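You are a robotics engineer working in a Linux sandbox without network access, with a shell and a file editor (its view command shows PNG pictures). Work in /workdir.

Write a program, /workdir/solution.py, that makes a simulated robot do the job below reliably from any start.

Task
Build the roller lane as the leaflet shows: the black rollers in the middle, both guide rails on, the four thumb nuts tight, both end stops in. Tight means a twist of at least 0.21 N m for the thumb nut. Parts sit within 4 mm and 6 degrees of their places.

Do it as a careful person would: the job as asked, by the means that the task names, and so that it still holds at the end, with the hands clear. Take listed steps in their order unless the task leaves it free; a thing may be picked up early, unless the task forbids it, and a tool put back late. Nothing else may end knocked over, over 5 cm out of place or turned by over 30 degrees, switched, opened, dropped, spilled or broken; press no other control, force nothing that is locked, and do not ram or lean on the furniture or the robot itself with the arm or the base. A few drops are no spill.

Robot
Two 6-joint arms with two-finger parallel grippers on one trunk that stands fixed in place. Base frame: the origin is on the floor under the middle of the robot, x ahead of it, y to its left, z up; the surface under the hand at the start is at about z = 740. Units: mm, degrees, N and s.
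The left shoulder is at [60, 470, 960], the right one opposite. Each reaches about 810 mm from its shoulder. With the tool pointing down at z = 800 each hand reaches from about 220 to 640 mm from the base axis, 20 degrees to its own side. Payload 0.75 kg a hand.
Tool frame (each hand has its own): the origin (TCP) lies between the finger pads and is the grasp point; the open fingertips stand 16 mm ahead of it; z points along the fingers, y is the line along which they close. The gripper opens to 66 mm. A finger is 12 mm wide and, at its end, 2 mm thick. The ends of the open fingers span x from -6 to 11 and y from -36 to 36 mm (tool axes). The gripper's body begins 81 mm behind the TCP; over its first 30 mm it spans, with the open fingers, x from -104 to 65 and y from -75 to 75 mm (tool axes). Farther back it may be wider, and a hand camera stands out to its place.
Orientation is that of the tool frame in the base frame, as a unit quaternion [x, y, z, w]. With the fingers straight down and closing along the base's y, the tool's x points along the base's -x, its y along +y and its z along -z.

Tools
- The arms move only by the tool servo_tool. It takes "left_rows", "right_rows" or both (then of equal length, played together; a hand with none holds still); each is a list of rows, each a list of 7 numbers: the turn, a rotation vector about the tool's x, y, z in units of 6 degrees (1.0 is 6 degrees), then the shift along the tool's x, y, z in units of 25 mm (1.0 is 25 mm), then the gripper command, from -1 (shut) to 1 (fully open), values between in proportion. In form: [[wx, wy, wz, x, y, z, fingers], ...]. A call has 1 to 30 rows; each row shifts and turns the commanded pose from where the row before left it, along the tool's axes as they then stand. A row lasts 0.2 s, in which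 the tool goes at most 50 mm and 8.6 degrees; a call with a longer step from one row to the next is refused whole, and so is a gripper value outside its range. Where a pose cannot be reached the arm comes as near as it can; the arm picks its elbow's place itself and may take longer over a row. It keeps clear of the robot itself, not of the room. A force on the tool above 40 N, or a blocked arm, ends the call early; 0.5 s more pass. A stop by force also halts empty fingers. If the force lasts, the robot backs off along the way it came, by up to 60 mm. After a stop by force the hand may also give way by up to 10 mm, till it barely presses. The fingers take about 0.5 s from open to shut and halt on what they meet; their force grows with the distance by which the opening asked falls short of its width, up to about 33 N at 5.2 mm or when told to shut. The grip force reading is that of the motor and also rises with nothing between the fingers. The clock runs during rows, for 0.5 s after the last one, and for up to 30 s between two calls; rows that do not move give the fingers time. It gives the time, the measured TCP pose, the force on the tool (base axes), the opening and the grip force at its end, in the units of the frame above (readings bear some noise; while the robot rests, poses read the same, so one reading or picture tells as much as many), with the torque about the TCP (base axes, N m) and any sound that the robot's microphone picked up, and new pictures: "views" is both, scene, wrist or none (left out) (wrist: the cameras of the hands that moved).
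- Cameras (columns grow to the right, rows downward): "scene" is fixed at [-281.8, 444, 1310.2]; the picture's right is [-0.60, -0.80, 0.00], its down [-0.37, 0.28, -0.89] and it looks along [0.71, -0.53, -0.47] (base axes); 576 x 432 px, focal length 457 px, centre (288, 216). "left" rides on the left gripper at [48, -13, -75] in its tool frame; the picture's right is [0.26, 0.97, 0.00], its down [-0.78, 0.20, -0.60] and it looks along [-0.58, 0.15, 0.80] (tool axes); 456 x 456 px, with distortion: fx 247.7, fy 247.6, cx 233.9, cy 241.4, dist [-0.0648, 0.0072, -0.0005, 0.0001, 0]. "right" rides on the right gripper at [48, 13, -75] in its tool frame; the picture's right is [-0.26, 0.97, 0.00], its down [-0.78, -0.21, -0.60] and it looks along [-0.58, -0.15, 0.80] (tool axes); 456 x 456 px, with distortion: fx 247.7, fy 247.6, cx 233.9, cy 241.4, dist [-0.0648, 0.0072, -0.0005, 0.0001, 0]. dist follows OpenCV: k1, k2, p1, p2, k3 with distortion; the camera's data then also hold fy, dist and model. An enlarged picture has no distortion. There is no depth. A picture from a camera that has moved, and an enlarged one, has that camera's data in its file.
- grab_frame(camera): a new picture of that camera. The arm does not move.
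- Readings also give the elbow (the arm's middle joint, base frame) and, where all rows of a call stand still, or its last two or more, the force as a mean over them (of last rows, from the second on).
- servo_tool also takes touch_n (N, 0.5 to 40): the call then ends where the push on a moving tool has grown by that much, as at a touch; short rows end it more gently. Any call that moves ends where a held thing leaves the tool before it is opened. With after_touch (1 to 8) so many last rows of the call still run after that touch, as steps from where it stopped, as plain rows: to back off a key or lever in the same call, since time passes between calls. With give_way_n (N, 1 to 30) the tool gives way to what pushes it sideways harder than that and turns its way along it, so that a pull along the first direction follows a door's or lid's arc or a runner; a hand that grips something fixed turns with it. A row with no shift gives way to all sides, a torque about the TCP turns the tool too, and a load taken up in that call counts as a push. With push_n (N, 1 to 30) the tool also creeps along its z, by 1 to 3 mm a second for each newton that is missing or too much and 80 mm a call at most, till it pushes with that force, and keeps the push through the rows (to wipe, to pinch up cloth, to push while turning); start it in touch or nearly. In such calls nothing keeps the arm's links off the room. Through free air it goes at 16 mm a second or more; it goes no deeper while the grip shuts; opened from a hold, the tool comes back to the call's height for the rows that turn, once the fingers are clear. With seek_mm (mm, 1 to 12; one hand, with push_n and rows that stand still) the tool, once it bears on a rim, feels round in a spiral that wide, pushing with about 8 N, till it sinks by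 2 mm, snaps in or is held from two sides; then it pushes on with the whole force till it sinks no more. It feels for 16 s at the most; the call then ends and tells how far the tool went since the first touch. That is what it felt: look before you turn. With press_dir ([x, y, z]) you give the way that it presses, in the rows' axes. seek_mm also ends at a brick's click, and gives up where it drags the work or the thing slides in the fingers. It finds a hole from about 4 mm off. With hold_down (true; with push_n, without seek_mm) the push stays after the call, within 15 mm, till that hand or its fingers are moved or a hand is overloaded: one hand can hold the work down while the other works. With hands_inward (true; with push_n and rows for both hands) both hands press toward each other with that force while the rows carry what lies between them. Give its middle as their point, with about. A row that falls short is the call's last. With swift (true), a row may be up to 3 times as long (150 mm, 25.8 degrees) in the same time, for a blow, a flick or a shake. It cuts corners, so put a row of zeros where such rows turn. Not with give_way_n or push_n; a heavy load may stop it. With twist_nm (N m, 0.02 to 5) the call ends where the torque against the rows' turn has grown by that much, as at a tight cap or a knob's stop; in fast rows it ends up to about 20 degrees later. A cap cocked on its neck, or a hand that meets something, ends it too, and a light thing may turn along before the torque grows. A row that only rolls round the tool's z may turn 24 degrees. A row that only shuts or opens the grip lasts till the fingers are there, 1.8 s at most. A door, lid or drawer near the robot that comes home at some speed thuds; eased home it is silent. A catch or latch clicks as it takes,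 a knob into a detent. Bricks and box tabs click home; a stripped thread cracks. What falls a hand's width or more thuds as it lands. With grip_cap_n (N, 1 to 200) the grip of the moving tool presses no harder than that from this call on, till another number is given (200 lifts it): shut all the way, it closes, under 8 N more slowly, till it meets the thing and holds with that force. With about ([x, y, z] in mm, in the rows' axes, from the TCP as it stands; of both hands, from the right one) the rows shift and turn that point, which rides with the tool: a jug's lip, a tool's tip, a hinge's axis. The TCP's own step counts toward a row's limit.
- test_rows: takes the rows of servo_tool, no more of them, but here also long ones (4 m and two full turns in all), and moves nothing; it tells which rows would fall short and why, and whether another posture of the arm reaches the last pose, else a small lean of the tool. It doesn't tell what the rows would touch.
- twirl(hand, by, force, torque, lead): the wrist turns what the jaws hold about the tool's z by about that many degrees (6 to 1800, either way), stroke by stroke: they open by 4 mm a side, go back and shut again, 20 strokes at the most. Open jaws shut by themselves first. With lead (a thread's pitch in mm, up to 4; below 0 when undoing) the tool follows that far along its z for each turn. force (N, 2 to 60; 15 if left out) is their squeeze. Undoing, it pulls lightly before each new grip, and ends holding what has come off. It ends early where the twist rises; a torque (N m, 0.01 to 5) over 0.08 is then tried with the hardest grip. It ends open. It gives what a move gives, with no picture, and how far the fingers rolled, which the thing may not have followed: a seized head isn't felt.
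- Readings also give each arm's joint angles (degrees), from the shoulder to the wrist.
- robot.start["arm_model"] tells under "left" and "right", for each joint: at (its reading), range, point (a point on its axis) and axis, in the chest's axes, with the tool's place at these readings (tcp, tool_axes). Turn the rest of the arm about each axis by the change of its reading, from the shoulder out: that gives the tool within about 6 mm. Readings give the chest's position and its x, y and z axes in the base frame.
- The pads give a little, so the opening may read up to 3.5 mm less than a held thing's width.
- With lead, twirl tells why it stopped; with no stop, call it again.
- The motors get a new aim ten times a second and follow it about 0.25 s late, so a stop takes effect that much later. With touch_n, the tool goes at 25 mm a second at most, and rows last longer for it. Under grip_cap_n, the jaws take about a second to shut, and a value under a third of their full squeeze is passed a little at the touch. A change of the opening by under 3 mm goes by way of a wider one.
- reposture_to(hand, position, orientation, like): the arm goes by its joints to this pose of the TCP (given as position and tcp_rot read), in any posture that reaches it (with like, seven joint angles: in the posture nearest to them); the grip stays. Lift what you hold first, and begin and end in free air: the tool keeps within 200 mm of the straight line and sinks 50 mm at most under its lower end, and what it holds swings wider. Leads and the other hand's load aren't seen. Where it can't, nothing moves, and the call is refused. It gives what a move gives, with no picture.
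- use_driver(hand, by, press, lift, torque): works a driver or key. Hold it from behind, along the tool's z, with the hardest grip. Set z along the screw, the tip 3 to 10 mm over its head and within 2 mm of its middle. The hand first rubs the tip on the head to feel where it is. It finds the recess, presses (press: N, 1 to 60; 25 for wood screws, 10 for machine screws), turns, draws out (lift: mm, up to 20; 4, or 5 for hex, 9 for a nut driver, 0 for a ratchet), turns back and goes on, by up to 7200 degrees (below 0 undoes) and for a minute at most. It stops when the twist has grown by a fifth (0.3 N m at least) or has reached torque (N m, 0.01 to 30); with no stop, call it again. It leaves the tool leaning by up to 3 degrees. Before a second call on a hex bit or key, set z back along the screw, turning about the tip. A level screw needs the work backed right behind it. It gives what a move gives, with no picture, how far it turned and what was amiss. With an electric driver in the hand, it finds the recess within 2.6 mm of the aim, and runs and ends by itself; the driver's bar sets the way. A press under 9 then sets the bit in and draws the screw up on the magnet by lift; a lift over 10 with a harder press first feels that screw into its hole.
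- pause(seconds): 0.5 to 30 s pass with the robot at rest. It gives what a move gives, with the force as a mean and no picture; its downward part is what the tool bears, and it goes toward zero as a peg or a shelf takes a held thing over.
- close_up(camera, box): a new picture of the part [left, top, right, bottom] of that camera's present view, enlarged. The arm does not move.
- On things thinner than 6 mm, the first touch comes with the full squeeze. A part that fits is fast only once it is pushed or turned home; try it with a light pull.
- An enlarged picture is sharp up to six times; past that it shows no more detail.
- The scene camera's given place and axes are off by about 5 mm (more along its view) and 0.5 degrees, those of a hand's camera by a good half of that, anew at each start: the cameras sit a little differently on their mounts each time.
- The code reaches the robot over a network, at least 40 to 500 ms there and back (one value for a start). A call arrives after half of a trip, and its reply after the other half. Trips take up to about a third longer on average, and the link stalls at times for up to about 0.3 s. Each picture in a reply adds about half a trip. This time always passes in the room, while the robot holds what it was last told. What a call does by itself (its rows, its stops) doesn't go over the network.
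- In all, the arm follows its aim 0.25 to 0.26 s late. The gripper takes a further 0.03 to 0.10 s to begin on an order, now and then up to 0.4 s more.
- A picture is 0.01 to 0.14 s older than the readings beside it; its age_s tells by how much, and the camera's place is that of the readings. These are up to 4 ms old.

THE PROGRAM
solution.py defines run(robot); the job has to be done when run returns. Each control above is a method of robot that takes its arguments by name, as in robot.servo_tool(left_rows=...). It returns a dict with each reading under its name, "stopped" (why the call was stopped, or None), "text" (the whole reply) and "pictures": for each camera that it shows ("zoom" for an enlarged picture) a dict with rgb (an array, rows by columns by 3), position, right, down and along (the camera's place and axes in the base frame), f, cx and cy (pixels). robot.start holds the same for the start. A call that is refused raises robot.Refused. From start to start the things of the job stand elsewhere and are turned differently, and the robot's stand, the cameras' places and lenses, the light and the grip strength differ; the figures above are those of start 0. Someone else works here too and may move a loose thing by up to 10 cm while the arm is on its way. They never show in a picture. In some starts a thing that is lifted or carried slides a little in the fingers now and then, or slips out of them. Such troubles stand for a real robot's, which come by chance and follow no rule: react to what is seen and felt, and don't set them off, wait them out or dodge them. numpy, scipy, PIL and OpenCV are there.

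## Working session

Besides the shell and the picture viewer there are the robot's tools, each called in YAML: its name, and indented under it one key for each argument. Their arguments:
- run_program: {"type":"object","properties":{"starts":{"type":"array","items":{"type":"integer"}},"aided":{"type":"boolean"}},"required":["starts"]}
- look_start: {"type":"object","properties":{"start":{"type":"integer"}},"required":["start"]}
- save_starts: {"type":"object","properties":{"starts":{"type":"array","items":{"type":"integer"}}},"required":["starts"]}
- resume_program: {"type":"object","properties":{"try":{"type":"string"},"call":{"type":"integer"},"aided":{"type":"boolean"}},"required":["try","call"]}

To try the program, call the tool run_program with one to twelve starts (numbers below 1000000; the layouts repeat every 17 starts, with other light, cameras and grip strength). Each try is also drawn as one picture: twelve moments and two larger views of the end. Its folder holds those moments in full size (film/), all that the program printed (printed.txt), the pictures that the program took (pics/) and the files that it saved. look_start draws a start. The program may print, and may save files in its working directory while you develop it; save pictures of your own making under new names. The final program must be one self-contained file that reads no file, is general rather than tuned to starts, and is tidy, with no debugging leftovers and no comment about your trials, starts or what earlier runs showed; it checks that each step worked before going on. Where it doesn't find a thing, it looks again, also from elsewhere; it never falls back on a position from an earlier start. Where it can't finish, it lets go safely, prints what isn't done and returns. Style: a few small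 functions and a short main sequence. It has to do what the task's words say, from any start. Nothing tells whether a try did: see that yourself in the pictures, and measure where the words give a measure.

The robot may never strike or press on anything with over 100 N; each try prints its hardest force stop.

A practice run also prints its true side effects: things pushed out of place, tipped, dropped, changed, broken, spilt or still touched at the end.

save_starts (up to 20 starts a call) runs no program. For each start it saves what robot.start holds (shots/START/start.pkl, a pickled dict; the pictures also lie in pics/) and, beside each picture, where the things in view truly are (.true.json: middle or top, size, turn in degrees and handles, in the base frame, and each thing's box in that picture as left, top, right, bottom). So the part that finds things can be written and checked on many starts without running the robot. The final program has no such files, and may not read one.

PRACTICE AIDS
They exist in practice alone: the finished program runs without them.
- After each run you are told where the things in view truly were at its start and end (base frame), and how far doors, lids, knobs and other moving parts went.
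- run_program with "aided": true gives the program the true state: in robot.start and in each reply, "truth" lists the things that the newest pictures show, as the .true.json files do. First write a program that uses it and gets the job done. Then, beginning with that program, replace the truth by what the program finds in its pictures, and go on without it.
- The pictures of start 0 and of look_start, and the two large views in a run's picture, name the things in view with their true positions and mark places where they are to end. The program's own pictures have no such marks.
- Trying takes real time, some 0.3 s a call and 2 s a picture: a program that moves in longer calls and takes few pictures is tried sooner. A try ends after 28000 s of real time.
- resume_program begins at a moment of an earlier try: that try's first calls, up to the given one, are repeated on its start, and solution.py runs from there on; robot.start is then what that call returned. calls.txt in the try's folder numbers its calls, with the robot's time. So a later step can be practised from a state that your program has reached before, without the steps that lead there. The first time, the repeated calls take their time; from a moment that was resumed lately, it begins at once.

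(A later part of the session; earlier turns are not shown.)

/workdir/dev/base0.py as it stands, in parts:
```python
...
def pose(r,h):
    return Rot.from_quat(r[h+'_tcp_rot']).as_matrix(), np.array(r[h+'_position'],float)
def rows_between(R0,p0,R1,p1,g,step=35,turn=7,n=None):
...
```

View /workdir/pics/a.png

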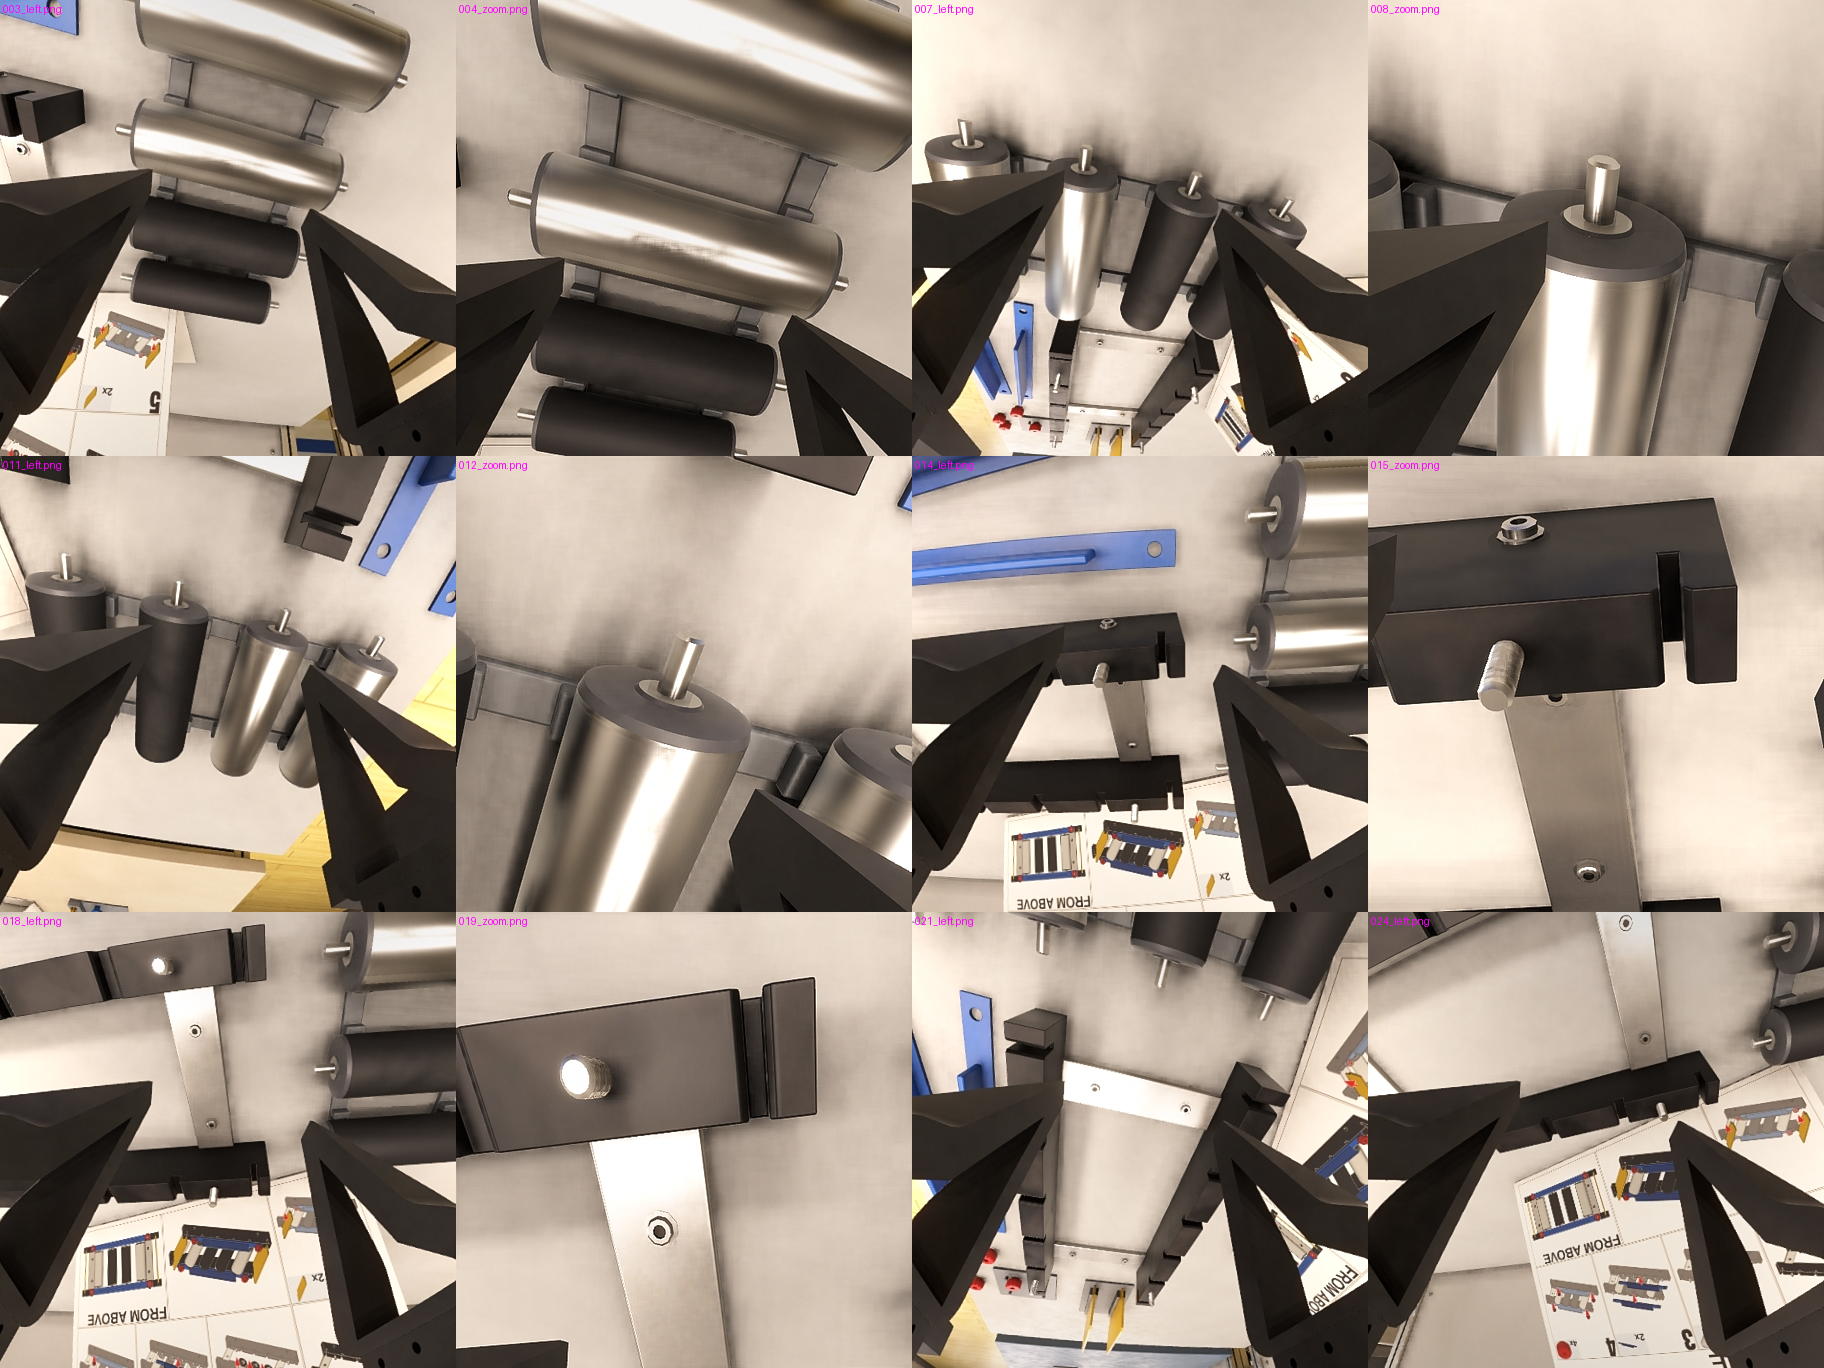

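View /workdir/pics/b.png

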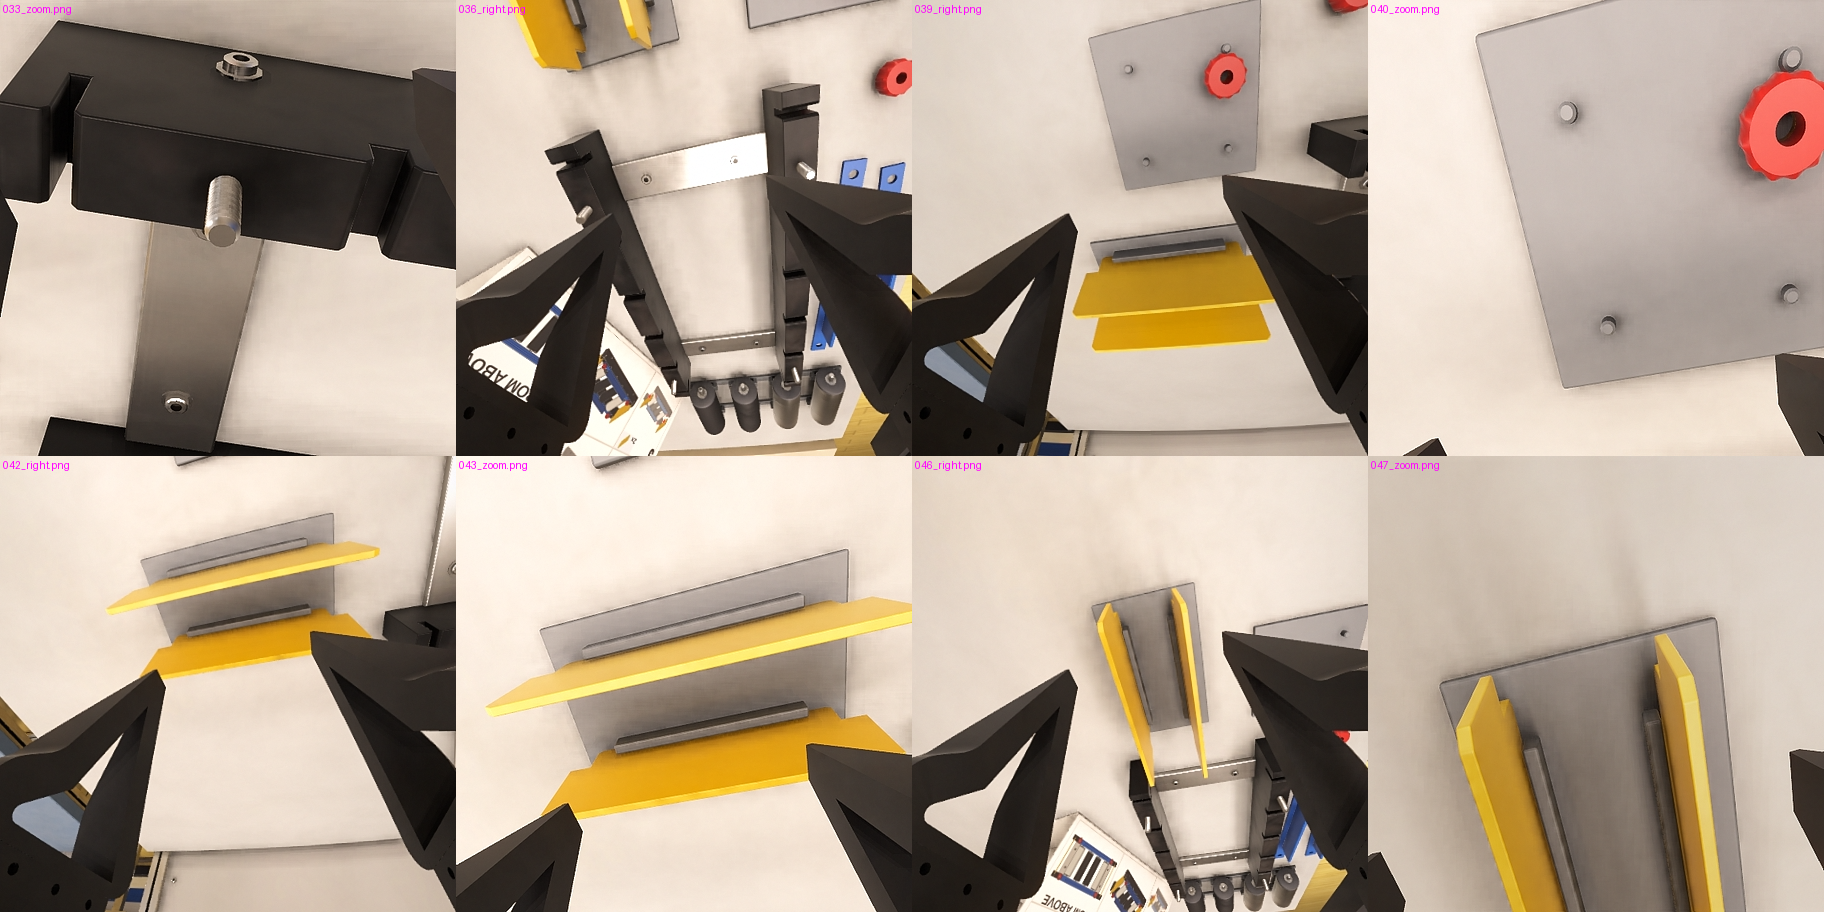

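```bash
cd /workdir && mkdir -p src && cat > src/a_geom.py <<'EOF'
import cv2
import numpy as np
from scipy.spatial.transform import Rotation

X, Y, Z = np.eye(3)


# ---------------------------------------------------------------- poses

def unit(v):
    v = np.asarray(v, float)
    return v / np.maximum(np.linalg.norm(v, axis=-1, keepdims=True), 1e-12)


def turn(axis, degrees):
    return cv2.Rodrigues(unit(axis) * np.radians(degrees))[0]


def pose(position=(0, 0, 0), rotation=None):
    t = np.eye(4)
    t[:3, 3] = position
    if rotation is not None:
        t[:3, :3] = rotation
    return t


def inv(t):
    return pose(-t[:3, :3].T @ t[:3, 3], t[:3, :3].T)


def apply(t, points):
    return np.asarray(points, float) @ t[:3, :3].T + t[:3, 3]


def from_twist(v):
    """Pose from three shifts (mm) and a rotation vector (degrees)."""
    return pose(v[:3], cv2.Rodrigues(np.radians(np.asarray(v[3:], float)))[0])


def to_twist(t):
    return np.r_[t[:3, 3], np.degrees(Rotation.from_matrix(t[:3, :3]).as_rotvec())]


def shifted(t, by):
    return pose(t[:3, 3] + by, t[:3, :3])


def gap(a, b):
    """Distance (mm) and angle (degrees) between two poses."""
    v = to_twist(inv(a) @ b)
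    return np.linalg.norm(v[:3]), np.linalg.norm(v[3:])


def blend(a, b, share):
    return a @ from_twist(to_twist(inv(a) @ b) * share)


def spread(*sigmas):
    """Covariance from two (mm, degrees) or six standard deviations."""
    return np.diag(np.repeat(np.array(sigmas, float), 6 // len(sigmas)) ** 2)


# ---------------------------------------------------------------- shapes

class Solid:
    """A convex solid between two polygons, with optional holes through it."""

    def __init__(self, lower, upper, paint, holes=(), sharp=True):
        n = len(lower)
        self.corners = v = np.vstack([lower, upper]).astype(float)
        self.paint, self.holes, self.sharp = paint, holes, sharp
        i = np.arange(n)
        j = (i + 1) % n
        caps = [np.cross(v[k + i], v[k + j]).sum(0) for k in (0, n)]
        normals = unit(np.vstack([caps, np.cross(v[n + j] - v[i], v[n + i] - v[j])]))
        on_face = v[np.r_[0, n, i]]
        self.normals = normals * np.sign(((on_face - v.mean(0)) * normals).sum(1))[:, None]
        self.offsets = (self.normals * on_face).sum(1)
        self.edges = np.c_[np.r_[i, n + i, j], np.r_[j, n + j, n + j]]
        self.faces = np.c_[np.r_[0 * i, 0 * i + 1, 2 + i], np.r_[2 + i, 2 + i, 2 + j]]
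        self.middle = v.mean(0)
        self.radius = np.linalg.norm(v - self.middle, axis=1).max()

    def span(self, eye, rays):
        rate = rays @ self.normals.T
        t = (self.offsets - self.normals @ eye) / np.where(rate == 0, 1e-12, rate)
        return np.where(rate < 0, t, -np.inf).max(1), np.where(rate >= 0, t, np.inf).min(1)

    def hit(self, eye, rays):
        """Distance along each ray to the solid, infinite for a miss."""
        enter, leave = self.span(eye, rays)
        for hole in self.holes:
            start, end = hole.span(eye, rays)
            enter = np.where((start <= enter + 1e-6) & (enter <= end), end + 1e-6, enter)
        return np.where((enter < leave) & (enter > 0), enter, np.inf)

    def outline(self, eye):
        """End points of the edges that can bound the solid as seen from the eye."""
        front = self.normals @ eye > self.offsets
        edges = [self.corners[self.edges[front[self.faces[:, 0]] != front[self.faces[:, 1]]]]]
        edges += [h.corners[h.edges[h.faces[:, 0] < 2]] for h in self.holes]
        return np.concatenate(edges)


def prism(profile, axis, low, high, paint, **more):
    ends = [np.insert(np.array(profile, float), axis, at, axis=1) for at in (low, high)]
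    return Solid(*ends, paint, **more)


def rectangle(a, b):
    return [(a[0], b[0]), (a[1], b[0]), (a[1], b[1]), (a[0], b[1])]


def box(x, y, z, paint, **more):
    return prism(rectangle(x, y), 2, *z, paint, **more)


def circle(middle, radius, n):
    a = np.arange(n) * 2 * np.pi / n
    return np.add(middle, radius * (1 + (np.pi / n) ** 2 / 3) * np.c_[np.cos(a), np.sin(a)])


def cylinder(middle, radius, axis, low, high, paint, n=24, **more):
    return prism(circle(middle, radius, n), axis, low, high, paint, **more)


def taper(a, b, axis, paint, **more):
    """A solid between two cross sections, each given as (profile, place on the axis)."""
    return Solid(*[np.insert(np.array(p, float), axis, at, axis=1) for p, at in (a, b)], paint, **more)


class Body:
    """Something rigid: its solids, its pose on its parent and how well that is known."""

    def __init__(self, solids=(), local=None, parent=None, cov=None, kind=None):
        self.solids, self.parent, self.kind = list(solids), parent, kind
        self.local = np.eye(4) if local is None else local
        self.cov = cov

    @property
    def pose(self):
        return self.local if self.parent is None else self.parent.pose @ self.local

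    @property
    def position(self):
        return self.pose[:3, 3]

    def rides_on(self, other):
        return self is other or (self.parent is not None and self.parent.rides_on(other))

    def put(self, where, parent, cov):
        self.local = where if parent is None else inv(parent.pose) @ where
        self.parent, self.cov = parent, cov
EOF
cat > src/c_vision.py <<'EOF'


# ---------------------------------------------------------------- seeing

# Colours relative to the table top.
PAINTS = {"table": (1, 1, 1), "black": (.2, .2, .2), "hand": (.2, .2, .2), "cap": (.42, .42, .44),
          "grey": (.62, .62, .65), "steel": (.75, .75, .75), "blue": (.25, .42, .85),
          "red": (1.05, .3, .28), "yellow": (1.05, .82, .15), "brass": (.4, .3, .1)}
PAINT_NAMES = list(PAINTS)
PAINT_RGB = np.array(list(PAINTS.values()), float)


def paint_ids(*names):
    return [PAINT_NAMES.index(n) for n in names]


def tints(rgb):
    """How blue, red and yellow white-balanced pixels are, each from 0 to 1."""
    r, g, b = np.moveaxis(rgb, -1, 0)
    total = np.maximum(rgb.max(-1), .12)
    ramp = lambda v, low, high: np.clip((v / total - low) / (high - low), 0, 1)
    return {"blue": ramp(b - r, .15, .35), "red": ramp(r - g, .3, .5),
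            "yellow": ramp(np.minimum(g - b, 2 * (g - .55 * r)), .15, .35)}


class Picture:
    """One picture and the camera body that took it."""

    def __init__(self, data, camera):
        self.camera, self.f = camera, data["f"]
        self.scale = np.array([data["f"], data.get("fy", data["f"])])
        self.centre = np.array([data["cx"], data["cy"]]) - PIXEL_MIDDLE
        self.dist = np.array(data.get("dist", np.zeros(5)), float)
        self.size = np.array(data["rgb"].shape[1::-1])
        self.raw = data["rgb"].astype(np.float32)
        self.rgb = None

    def project(self, points):
        """Pixels and depths of points."""
        p = apply(inv(self.camera.pose), points)
        xy = np.clip(p[..., :2] / np.maximum(p[..., 2:], 1e-3), -1.6, 1.6)
        k1, k2, p1, p2, k3 = self.dist
        r2 = (xy ** 2).sum(-1, keepdims=True)
        xy = xy * (1 + r2 * (k1 + r2 * (k2 + r2 * k3)) + 2 * xy @ [[p2], [p1]]) + r2 * [p2, p1]
        return xy * self.scale + self.centre, p[..., 2]

    def rays(self, pixels):
        xy = (np.asarray(pixels, float).reshape(-1, 1, 2) - self.centre) / self.scale
        xy = cv2.undistortPoints(xy, np.eye(3), self.dist).reshape(-1, 2)
        return unit(np.c_[xy, np.ones(len(xy))]) @ self.camera.pose[:3, :3].T

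    def inside(self, pixels, margin=0):
        return ((pixels > margin) & (pixels < self.size - 1 - margin)).all(-1)

    def sample(self, pixels, image=None):
        pixels = np.asarray(pixels, np.float32)
        image = self.rgb if image is None else image
        return cv2.remap(image, pixels[..., 0], pixels[..., 1], cv2.INTER_LINEAR, borderMode=cv2.BORDER_REPLICATE)

    def balance(self, bodies):
        """Scales the colours so that the table top is white."""
        grid = np.mgrid[4:self.size[0]:12, 4:self.size[1]:12].reshape(2, -1).T
        seen = self.raw[grid[:, 1], grid[:, 0]]
        paint = cast(bodies, self.camera.position, self.rays(grid))[1]
        plain = (np.ptp(seen, axis=1) < .3 * seen.max(1)) & (seen.max(1) > 70)
        table = plain & (paint == 0)
        chosen = seen[table if table.sum() > 30 else plain if plain.sum() > 30 else ...]
        self.rgb = self.raw / np.maximum(np.median(chosen, axis=0), 40)


def cast(bodies, eye, rays):
    """Distance, paint and body number of what each ray meets first."""
    distance = np.full(len(rays), np.inf)
    paint, owner = np.zeros(len(rays), int), np.full(len(rays), -1)
    for number, body in enumerate(bodies):
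        t = body.pose
        local_eye, local_rays = apply(inv(t), eye), rays @ t[:3, :3]
        for solid in body.solids:
            to = solid.middle - local_eye
            reach = to @ to - solid.radius ** 2
            near = np.flatnonzero(local_rays @ to > (np.sqrt(reach) if reach > 0 else -np.inf))
            if len(near):
                d = solid.hit(local_eye, local_rays[near])
                nearer = d < distance[near]
                near = near[nearer]
                distance[near], paint[near], owner[near] = d[nearer], PAINT_NAMES.index(solid.paint), number
    return distance, paint, owner


def usable(inner, outer):
    """Which pairs of paints give an edge whose sign of contrast is known."""
    steel, dark = paint_ids("steel"), paint_ids("black", "hand", "cap", "blue", "red", "yellow")
    contrast = np.linalg.norm(PAINT_RGB[inner] - PAINT_RGB[outer], axis=1)
    vague = (np.isin(inner, steel) & ~np.isin(outer, dark)) | (np.isin(outer, steel) & ~np.isin(inner, dark))
    return (contrast > .3) & ~vague & (outer != PAINT_NAMES.index("hand"))


class Edges:
    """Points along the visible outlines of some bodies in a picture."""

    def __init__(self, picture, bodies, wanted, step=4.0, clear=2.5):
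        self.picture, self.bodies = picture, bodies
        eye = picture.camera.position
        ends, owner, paint = [np.zeros((0, 2, 3))], [], []
        for number, body in enumerate(bodies):
            if any(body is w for w in wanted):
                t = body.pose
                local_eye = apply(inv(t), eye)
                for solid in body.solids:
                    if solid.sharp:
                        ends.append(apply(t, solid.outline(local_eye)))
                        owner += [number] * len(ends[-1])
                        paint += [PAINT_NAMES.index(solid.paint)] * len(ends[-1])
        ends = np.concatenate(ends)
        along = ends[:, 1] - ends[:, 0]
        counts = np.ceil(np.linalg.norm(along, axis=1) * picture.f / 250 / .8 + 1e-6).astype(int).clip(1, 600)
        edge = np.repeat(np.arange(len(ends)), counts)
        share = (np.arange(len(edge)) - np.repeat(np.cumsum(counts) - counts, counts) + .5) / counts[edge]
        points = ends[edge, 0] + along[edge] * share[:, None]
        pixels, depth = picture.project(points)
        side = np.cross(unit(points - eye), along[edge] / counts[edge, None])
        length = np.linalg.norm(side, axis=1) * picture.f / np.maximum(depth, 1)
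        length *= (depth > 15) & picture.inside(pixels, 3)
        keep = np.diff(np.floor(np.cumsum(length) / step), prepend=0) > 0
        points, side, depth, edge = points[keep], unit(side[keep]), depth[keep], edge[keep]
        owner, paint = np.array(owner, int)[edge], np.array(paint, int)[edge]
        offsets = np.array([-clear, -.3, .3, clear])[:, None, None] * side * (depth / picture.f)[:, None]
        distance, met, who = (a.reshape(4, -1) for a in cast(bodies, eye, unit(points + offsets - eye).reshape(-1, 3)))
        own = (met == paint) & (who == owner)
        flip = own[2] & ~own[1]
        side[flip] *= -1
        met[:, flip], own[:, flip], distance[:, flip] = met[::-1, flip], own[::-1, flip], distance[::-1, flip]
        far = np.linalg.norm(points - eye, axis=1)
        keep = own[0] & own[1] & (met[2] == met[3]) & (distance[2] > far - 3) & usable(paint, met[2])
        self.owner, self.inner, self.outer = owner[keep], paint[keep], met[2, keep]
        self.local, self.local_side = points[keep], side[keep]
        for number in np.unique(self.owner):
            mine, back = self.owner == number, inv(bodies[number].pose)
            self.local[mine] = apply(back, self.local[mine])
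            self.local_side[mine] = self.local_side[mine] @ back[:3, :3].T
        self.locate()

    def locate(self):
        """Where the points now lie, in space and in the picture."""
        self.points, self.side = self.local.copy(), self.local_side.copy()
        for number in np.unique(self.owner):
            mine, t = self.owner == number, self.bodies[number].pose
            self.points[mine], self.side[mine] = apply(t, self.local[mine]), self.local_side[mine] @ t[:3, :3].T
        self.pixels = self.picture.project(self.points)[0]
        along = np.cross(self.side, unit(self.points - self.picture.camera.position))
        tangent = unit(self.picture.project(self.points + .1 * along)[0] - self.pixels)
        outward = (self.picture.project(self.points + .1 * self.side)[0] - self.pixels) / .1
        self.normal = tangent[:, ::-1] * [1, -1]
        rate = (outward * self.normal).sum(1)
        self.normal *= np.sign(rate)[:, None]
        self.rate = np.abs(rate)

    def strength(self, offsets):
        """How much the picture looks like each edge at these distances across it."""
        picture, gaps = self.picture, np.arange(offsets[0] - 2.5, offsets[-1] + 2.6, .5)
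        line = self.pixels[:, None] + gaps[None, :, None] * self.normal[:, None]
        sideways = (self.normal[:, ::-1] * [1, -1])[:, None]
        rgb = sum(picture.sample(line + k * sideways) for k in (-1, 0, 1)) / 3
        level = (rgb * unit(PAINT_RGB[self.outer] - PAINT_RGB[self.inner])[:, None]).sum(2)
        slope = (level[:, 7:-3] + level[:, 6:-4] - level[:, 4:-6] - level[:, 3:-7]) / 2
        tint = tints(rgb)
        plain = 1 - sum(tint.values()).clip(0, 1)
        like = {"table": plain * np.clip((rgb.mean(2) - .3) / .2, 0, 1), "steel": np.ones_like(plain),
                "grey": plain * np.clip((1.05 - rgb.mean(2)) / .15, 0, 1), "brass": 1 - tint["red"],
                "cap": plain * np.clip((.85 - rgb.mean(2)) / .2, 0, 1), **tint}
        like["black"] = like["hand"] = np.clip((.7 - rgb.max(2)) / .2, 0, 1)
        like = np.stack([like[name] for name in PAINT_NAMES])
        rows = np.arange(len(rgb))
        fitting = like[self.inner, rows, :-10] * (.3 + .7 * like[self.outer, rows, 10:])
        return slope, fitting * picture.inside(line[:, 5:-5], 1)

    def match(self, reach):
        """Finds each edge in the picture, up to reach pixels away."""
        self.found, self.quality = self.pixels, np.zeros(len(self.pixels))
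        if not len(self.pixels):
            return
        reach = np.broadcast_to(reach, len(self.pixels))
        widest = np.ceil(reach.max()) + 1
        offsets = np.arange(-widest, widest + .1, .5)
        slope, fitting = self.strength(offsets)
        peak = np.zeros_like(slope, bool)
        peak[:, 1:-1] = (slope[:, 1:-1] >= slope[:, :-2]) & (slope[:, 1:-1] > slope[:, 2:])
        score = np.sqrt(slope.clip(0, .5)) * fitting * peak * (1 - .5 * (offsets / reach[:, None]) ** 2).clip(0)
        rows, best = np.arange(len(slope)), score.argmax(1).clip(1, len(offsets) - 2)
        a, b, c = (slope[rows, best + k] for k in (-1, 0, 1))
        exact = offsets[best] + .25 * ((a - c) / np.minimum(a - 2 * b + c, -1e-6)).clip(-1, 1)
        self.found = self.pixels + exact[:, None] * self.normal
        self.quality = np.clip((b - .04) / .12, 0, 1) * fitting[rows, best] * (score[rows, best] > 0)

    def error(self):
        return ((self.found - self.pixels) * self.normal).sum(1)

    def jacobian(self, free):
        """Pixels that each point moves outward for a small twist of each free body."""
        columns = []
        for body in free:
            t = body.pose
            sign = np.array([b.rides_on(body) for b in self.bodies], float) - self.picture.camera.rides_on(body)
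            side = self.side @ t[:3, :3] * (self.rate * sign[self.owner])[:, None]
            columns += [side, np.radians(np.cross(apply(inv(t), self.points), side))]
        return np.hstack(columns)

    def agreement(self, body=None, within=1.2):
        """Share of the points, and their number, that the picture shows where they belong."""
        mine = np.array([body is None or b is body for b in self.bodies])[self.owner]
        good = (self.quality > .3) & (np.abs(self.error()) < within) & mine
        return good.sum() / max(mine.sum(), 1), int(good.sum())


def fit(pictures, bodies, wanted, free, rounds=6, widest=14.0, priors=None):
    """Moves the free bodies till the outlines of the wanted ones match the pictures."""
    priors = priors or [b.local.copy() for b in free]
    firmness = np.zeros((6 * len(free),) * 2)
    for k, body in enumerate(free):
        firmness[6 * k:6 * k + 6, 6 * k:6 * k + 6] = np.linalg.inv(body.cov)
    prior_cov = cov = np.linalg.inv(firmness)
    for picture in pictures:
        if picture.rgb is None:
            picture.balance(bodies)
    for k in range(rounds):
        limit = widest * (2.5 / widest) ** (k / max(rounds - 2, 1))
        edges = [Edges(p, bodies, wanted) for p in pictures]
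        for e in edges:
            j = e.jacobian(free)
            doubt = np.sqrt(((j @ prior_cov) * j).sum(1))
            e.reach = np.clip(2 + 2.5 * doubt, 2.5, max(limit, 2.5))
            e.match(e.reach)
        for inner in range(4):
            normal = firmness.copy()
            pull = firmness @ np.concatenate([to_twist(inv(b.local) @ p) for b, p in zip(free, priors)])
            for e in edges:
                j, error = e.jacobian(free), e.error()
                scale = np.maximum(e.reach * .5 * .6 ** inner, .6)
                weight = e.quality / (1 + (error / scale) ** 2) ** 2 / np.maximum(scale, EDGE_NOISE) ** 2
                normal += j.T @ (j * weight[:, None])
                pull += j.T @ (error * weight)
            cov = np.linalg.inv(normal)
            for body, twist in zip(free, (cov @ pull).reshape(-1, 6)):
                body.local = body.local @ from_twist(twist)
            for e in edges:
                e.locate()
    return edges, [cov[6 * k:6 * k + 6, 6 * k:6 * k + 6] for k in range(len(free))]
EOF
cat > dev/pmodel.py <<'EOF'
PIXEL_MIDDLE=0.5
EDGE_NOISE=1.0
D=dict(bx=89.,bw=12.,bl=203.,bh=62.,sy=152.,sh=21.,sr=4.,n1=36.,n2=108.,nw=4.5,nd=9.,ch=1.5,ly=188.,lw=3.,ld=23.,cy=150.,cw=15.,chh=8.,
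       rr=24.5,rl=75.,cap=3.,cr=22.,al=91.,ar=4.,rkx=-177.,rky=320.,rkp=78.,rkz=31.,
       fl=165.,fw=12.,ft=4.,nl=108.,nt=2.5,nh=36.,hy=152.,hr=5.5,
       sw=89.,st=2.,shh=83.,tw=75.,th=23.,sc=5.,hx=25.,hyy=-355.,hw=49.,hl=85.,ht=5.,
       px=-143.,py=-325.,pw=60.,pl=60.,pt=6.,ur=13.6,u0=5.,u1=19.,uh=4.5,
       fx0=-6.,fx1=6.,fz=16.,fy0=0.,fy1=2.,gx0=-22.,gx1=16.,gy0=3.5,gy1=19.)
def frame_solids(D):
    g=type('g',(),D); S=[]
    cuts=[(-g.ly,g.lw,g.ld)]+[(y,g.nw,g.nd) for y in (-g.n2,-g.n1,g.n1,g.n2)]+[(g.ly,g.lw,g.ld)]
    for s in (-1,1):
        x=(s*g.bx-g.bw,s*g.bx+g.bw)
        S.append(box(x,(-g.bl,g.bl),(0,g.bh-g.ld),'black'))
        S.append(box(x,(-g.ly+g.lw,g.ly-g.lw),(g.bh-g.ld,g.bh-g.nd),'black'))
        e=[-g.bl]+[v for y,w,d in cuts for v in (y-w,y+w)]+[g.bl]
        for k in range(7):
            a,b=e[2*k],e[2*k+1]; z=g.bh-(g.ld if k in (0,6) else g.nd)
            ca=0.3 if k==0 else g.ch; cb=0.3 if k==6 else g.ch
            S.append(prism([(a,z),(b,z),(b,g.bh-cb),(b-cb,g.bh),(a+ca,g.bh),(a,g.bh-ca)],0,*x,'black'))
        for t in (-1,1): S.append(cylinder((s*g.bx,t*g.sy),g.sr,2,g.bh,g.bh+g.sh,'steel',16))
        S.append(box((-g.bx+g.bw,g.bx-g.bw),(s*g.cy-g.cw,s*g.cy+g.cw),(0,g.chh),'steel'))
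    return S
def fixtures(D):
    g=type('g',(),D)
    S=[box((g.hx-g.hw,g.hx+g.hw),(g.hyy-g.hl,g.hyy+g.hl),(0,g.ht),'grey'),box((g.px-g.pw,g.px+g.pw),(g.py-g.pl,g.py+g.pl),(0,g.pt),'grey')]
    for x in (-28,28):
        for s in (-1,1): S.append(box((g.hx+x+s*5.5-2.5,g.hx+x+s*5.5+2.5),(g.hyy-60,g.hyy+60),(5,20),'cap',sharp=False))
    for s in (-1,1): S.append(box((g.rkx-35,g.rkx+3*78+35),(g.rky+s*50-7,g.rky+s*50+7),(0,6),'cap',sharp=False))
    return S
def roller(D,paint):
    g=type('g',(),D)
    S=[cylinder((0,0),g.rr,0,-g.rl+g.cap,g.rl-g.cap,paint,32),cylinder((0,0),g.ar,0,-g.al,g.al,'steel',12)]
    for s in (-1,1): S.append(taper((circle((0,0),g.rr,32),s*(g.rl-g.cap)),(circle((0,0),g.cr,32),s*g.rl),0,'cap'))
    return S
def rail(D):
    g=type('g',(),D)
    return [box((-g.fl,g.fl),(-g.fw,g.fw),(0,g.ft),'blue',holes=[cylinder((s*g.hy,0),g.hr,2,0,g.ft,'blue',16) for s in (-1,1)]),box((-g.nl,g.nl),(-g.nt,g.nt),(g.ft,g.nh),'blue')]
def stop(D):
    g=type('g',(),D)
    return [prism([(-g.sw,g.th),(g.sw,g.th),(g.sw,g.shh-g.sc),(g.sw-g.sc,g.shh),(-g.sw+g.sc,g.shh),(-g.sw,g.shh-g.sc)],1,-g.st,g.st,'yellow'),box((-g.tw,g.tw),(-g.st,g.st),(0,g.th),'yellow')]
def nut(D):
    g=type('g',(),D)
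    return [cylinder((0,0),g.ur,2,g.u0,g.u1,'red'),cylinder((0,0),8,2,0,g.u0,'brass',12,sharp=False)]
def finger(D,s):
    g=type('g',(),D)
    r=lambda x0,x1,y0,y1: rectangle((x0,x1),(s*y0,s*y1))
    mid=(r(g.gx0,g.gx1,g.gy0,g.gy1),-25)
    return [taper((r(g.fx0,g.fx1,g.fy0,g.fy1),g.fz),mid,2,'hand'),taper(mid,(r(-32,21,4.5,26),-46),2,'hand',sharp=False),box((-37,27),(s*4,s*27),(-62,-44),'hand',sharp=False),box((-30,19),(s*4,s*27),(-81,-62),'hand',sharp=False)]
EOF
cat > dev/draw.py <<'EOF'
def draw(e,scale=1.0,text=None):
    im=cv2.resize(e.picture.raw.astype(np.uint8),None,fx=scale,fy=scale,interpolation=cv2.INTER_CUBIC)
    err=e.error() if hasattr(e,'found') else np.zeros(len(e.pixels)); q=getattr(e,'quality',np.ones(len(err)))
    for p,r,w in zip(e.pixels,err,q):
        c=(0,255,0) if w>.3 and abs(r)<1 else (255,160,0) if w>.3 else (255,0,255)
        cv2.circle(im,tuple(np.round(((p+.5)*scale-.5)*8).astype(int)),8,c,-1,cv2.LINE_AA,3)
    if text: cv2.putText(im,text,(3,14),0,.45,(0,255,255),1,cv2.LINE_AA)
    return im
def sheet(ims,name,cols=4):
    h=max(i.shape[0] for i in ims); w=max(i.shape[1] for i in ims)
    W=np.zeros((h*((len(ims)+cols-1)//cols),w*cols,3),np.uint8)
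    for j,i in enumerate(ims): W[j//cols*h:j//cols*h+i.shape[0],j%cols*w:j%cols*w+i.shape[1]]=i
    cv2.imwrite(name,W[:,:,::-1])
def campose(c):
    R=np.c_[c['right'],c['down'],c['along']]; u,_,v=np.linalg.svd(R); return pose(c['position'],u@v)
EOF
cat > dev/cal1.py <<'EOF'
import pickle,sys,time
for f in ('src/a_geom.py','dev/pmodel.py','src/c_vision.py','dev/draw.py'): exec(open('/workdir/'+f).read())
np.set_printoptions(precision=2,suppress=True,linewidth=170)
def toolpose(r,h): return pose(r[h+'_position'],Rotation.from_quat(r[h+'_tcp_rot']).as_matrix())
class Run:
    def __init__(s,path):
        L=pickle.load(open(path+'/log.pkl','rb')); s.truth=L[-1][1]; s.L=L[:-1]
        r1=min((t for t in s.truth if 'roller' in t['name']),key=lambda t:t['centre'][0])['centre']
        s.C=np.array([r1[0]+177,r1[1]-320,740.])
        s.st=Body(local=pose(s.C),kind='frame',cov=spread(5,.01)); s.fx=Body(parent=s.st,kind='fix'); s.parts=[]
        for t in s.truth:
            c=np.array(t['centre']); R=turn(Z,t['yaw']); n=t['name']
            if 'roller' in n: b=Body(local=pose(c,turn(Z,90)),kind='steel' if 'steel' in n else 'black')
            elif 'rail' in n: b=Body(local=pose(c-[0,0,18],R),kind='rail')
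            elif 'stop' in n: b=Body(local=pose(c-[0,0,41],turn(Z,90)),kind='stop')
            elif 'nut' in n: b=Body(local=pose(c-[0,0,9],R),kind='nut')
            else: continue
            b.cov=spread(.4,.4,.3,.01,.01,.3 if b.kind=='rail' else .01); b.prior=b.local.copy(); s.parts.append(b)
        s.views=[]; s.mount={}
        sc=None
        for name,cam,r,p in s.L:
            if cam=='scene':
                if sc is None:
                    sc=dict(cam=Body(local=campose(p),cov=spread(6,.6)),pics=[],fingers=[],h='scene'); sc['tool']=sc['cam']; sc['tool'].prior=sc['cam'].local.copy(); s.views.append(sc)
                sc['pics'].append(Picture(p,sc['cam'])); continue
            if name=='pic':
                tp=toolpose(r,cam)
                if cam not in s.mount: s.mount[cam]=inv(tp)@campose(p)
                tool=Body(local=campose(p)@inv(s.mount[cam]),cov=spread(6,3)); tool.prior=tool.local.copy()
                c=Body(local=s.mount[cam].copy(),parent=tool,cov=spread(2.5,.3))
                v=dict(cam=c,tool=tool,pics=[],h=cam,r=r,fingers=[Body(local=pose([0,k*r[cam+'_opening']/2,0]),parent=tool,kind=k) for k in (-1,1)]); s.views.append(v)
            v['pics'].append(Picture(p,v['cam']))
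        s.build(D)
    def build(s,D):
        M={'steel':roller(D,'steel'),'black':roller(D,'black'),'rail':rail(D),'stop':stop(D),'nut':nut(D),-1:finger(D,-1),1:finger(D,1),'frame':frame_solids(D),'fix':fixtures(D)}
        for b in [s.st,s.fx]+s.parts+[f for v in s.views for f in v['fingers']]: b.solids=M[b.kind]
    def bodies(s,v): return [s.st,s.fx]+s.parts+v['fingers']
if __name__=='__main__':
    R=Run(sys.argv[1]); ims=[]
    for v in R.views:
        if v['h']=='scene': continue
        t=time.time()
        e,cov=fit(v['pics'][:1],R.bodies(v),[R.st]+R.parts,[v['tool']],rounds=9,widest=30)
        d=v['tool'].local@inv(v['tool'].prior)
        print(v['h'],v['tool'].local[:3,3]-v['tool'].prior[:3,3],to_twist(d)[3:],e[0].agreement(),np.sqrt(np.diag(cov[0])),round(time.time()-t,2))
        ims.append(draw(e[0]))
    sheet(ims[:12],'pics/a.png')
EOF
python3 dev/cal1.py runs/006_start9
```

```text
left [-1.43 -3.37  0.41] [-0.64 -1.09 -0.62] (np.float64(0.515625), 165) [0.37 0.53 0.42 0.25 0.16 0.08] 0.63
left [-0.15  2.1  -0.61] [-0.76 -1.95 -0.39] (np.float64(0.5321739130434783), 306) [0.16 0.36 0.36 0.15 0.08 0.05] 0.66
left [-3.05 -7.71  0.39] [ 0.12 -1.04 -0.59] (np.float64(0.6100217864923747), 280) [0.26 0.44 0.19 0.15 0.13 0.07] 0.46
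left [-6.71 -3.39  0.66] [-1.27 -2.7  -0.93] (np.float64(0.5376146788990825), 293) [0.22 0.46 0.32 0.15 0.09 0.05] 0.57
left [ 0.03  4.79 -8.16] [-1.23 -4.27  1.34] (np.float64(0.3065217391304348), 141) [0.52 0.5  0.65 0.19 0.26 0.08] 0.46
left [ 1.5  -4.27  3.18] [-0.56 -0.86  1.2 ] (np.float64(0.32229965156794427), 185) [0.32 0.47 0.33 0.14 0.13 0.05] 0.59
left [ 1.7   2.79 -3.63] [-1.4  -2.18  1.18] (np.float64(0.36186770428015563), 93) [2.12 1.07 0.66 0.29 0.62 0.15] 0.34
left [-13.28   0.6    3.03] [-1.82 -2.77 -0.85] (np.float64(0.6332378223495702), 442) [0.41 0.92 0.29 0.16 0.11 0.03] 0.65
right [ 3.36 -6.48 17.25] [-0.43 -0.07  1.67] (np.float64(0.38688524590163936), 236) [0.78 1.21 0.49 0.2  0.18 0.04] 0.56
right [-5.31 -2.52  4.55] [-2.82 -1.73  3.4 ] (np.float64(0.5550755939524838), 257) [0.2  0.36 0.24 0.14 0.08 0.05] 0.47
right [12.16  8.35  1.45] [-3.34  0.21  2.5 ] (np.float64(0.455078125), 233) [0.31 0.61 0.29 0.19 0.08 0.05] 0.6
right [-3.78 -0.06  3.75] [-3.03  0.76  3.11] (np.float64(0.6927710843373494), 115) [0.56 0.6  0.57 0.22 0.25 0.09] 0.28
right [-4.15 -0.34  3.51] [-3.02  1.06  2.61] (np.float64(0.9067357512953368), 175) [0.28 1.26 0.33 0.47 0.14 0.11] 0.27
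right [-3.69 -4.5   0.83] [-2.91  0.27  1.62] (np.float64(0.4670487106017192), 163) [0.47 0.47 0.79 0.28 0.13 0.06] 0.5
```

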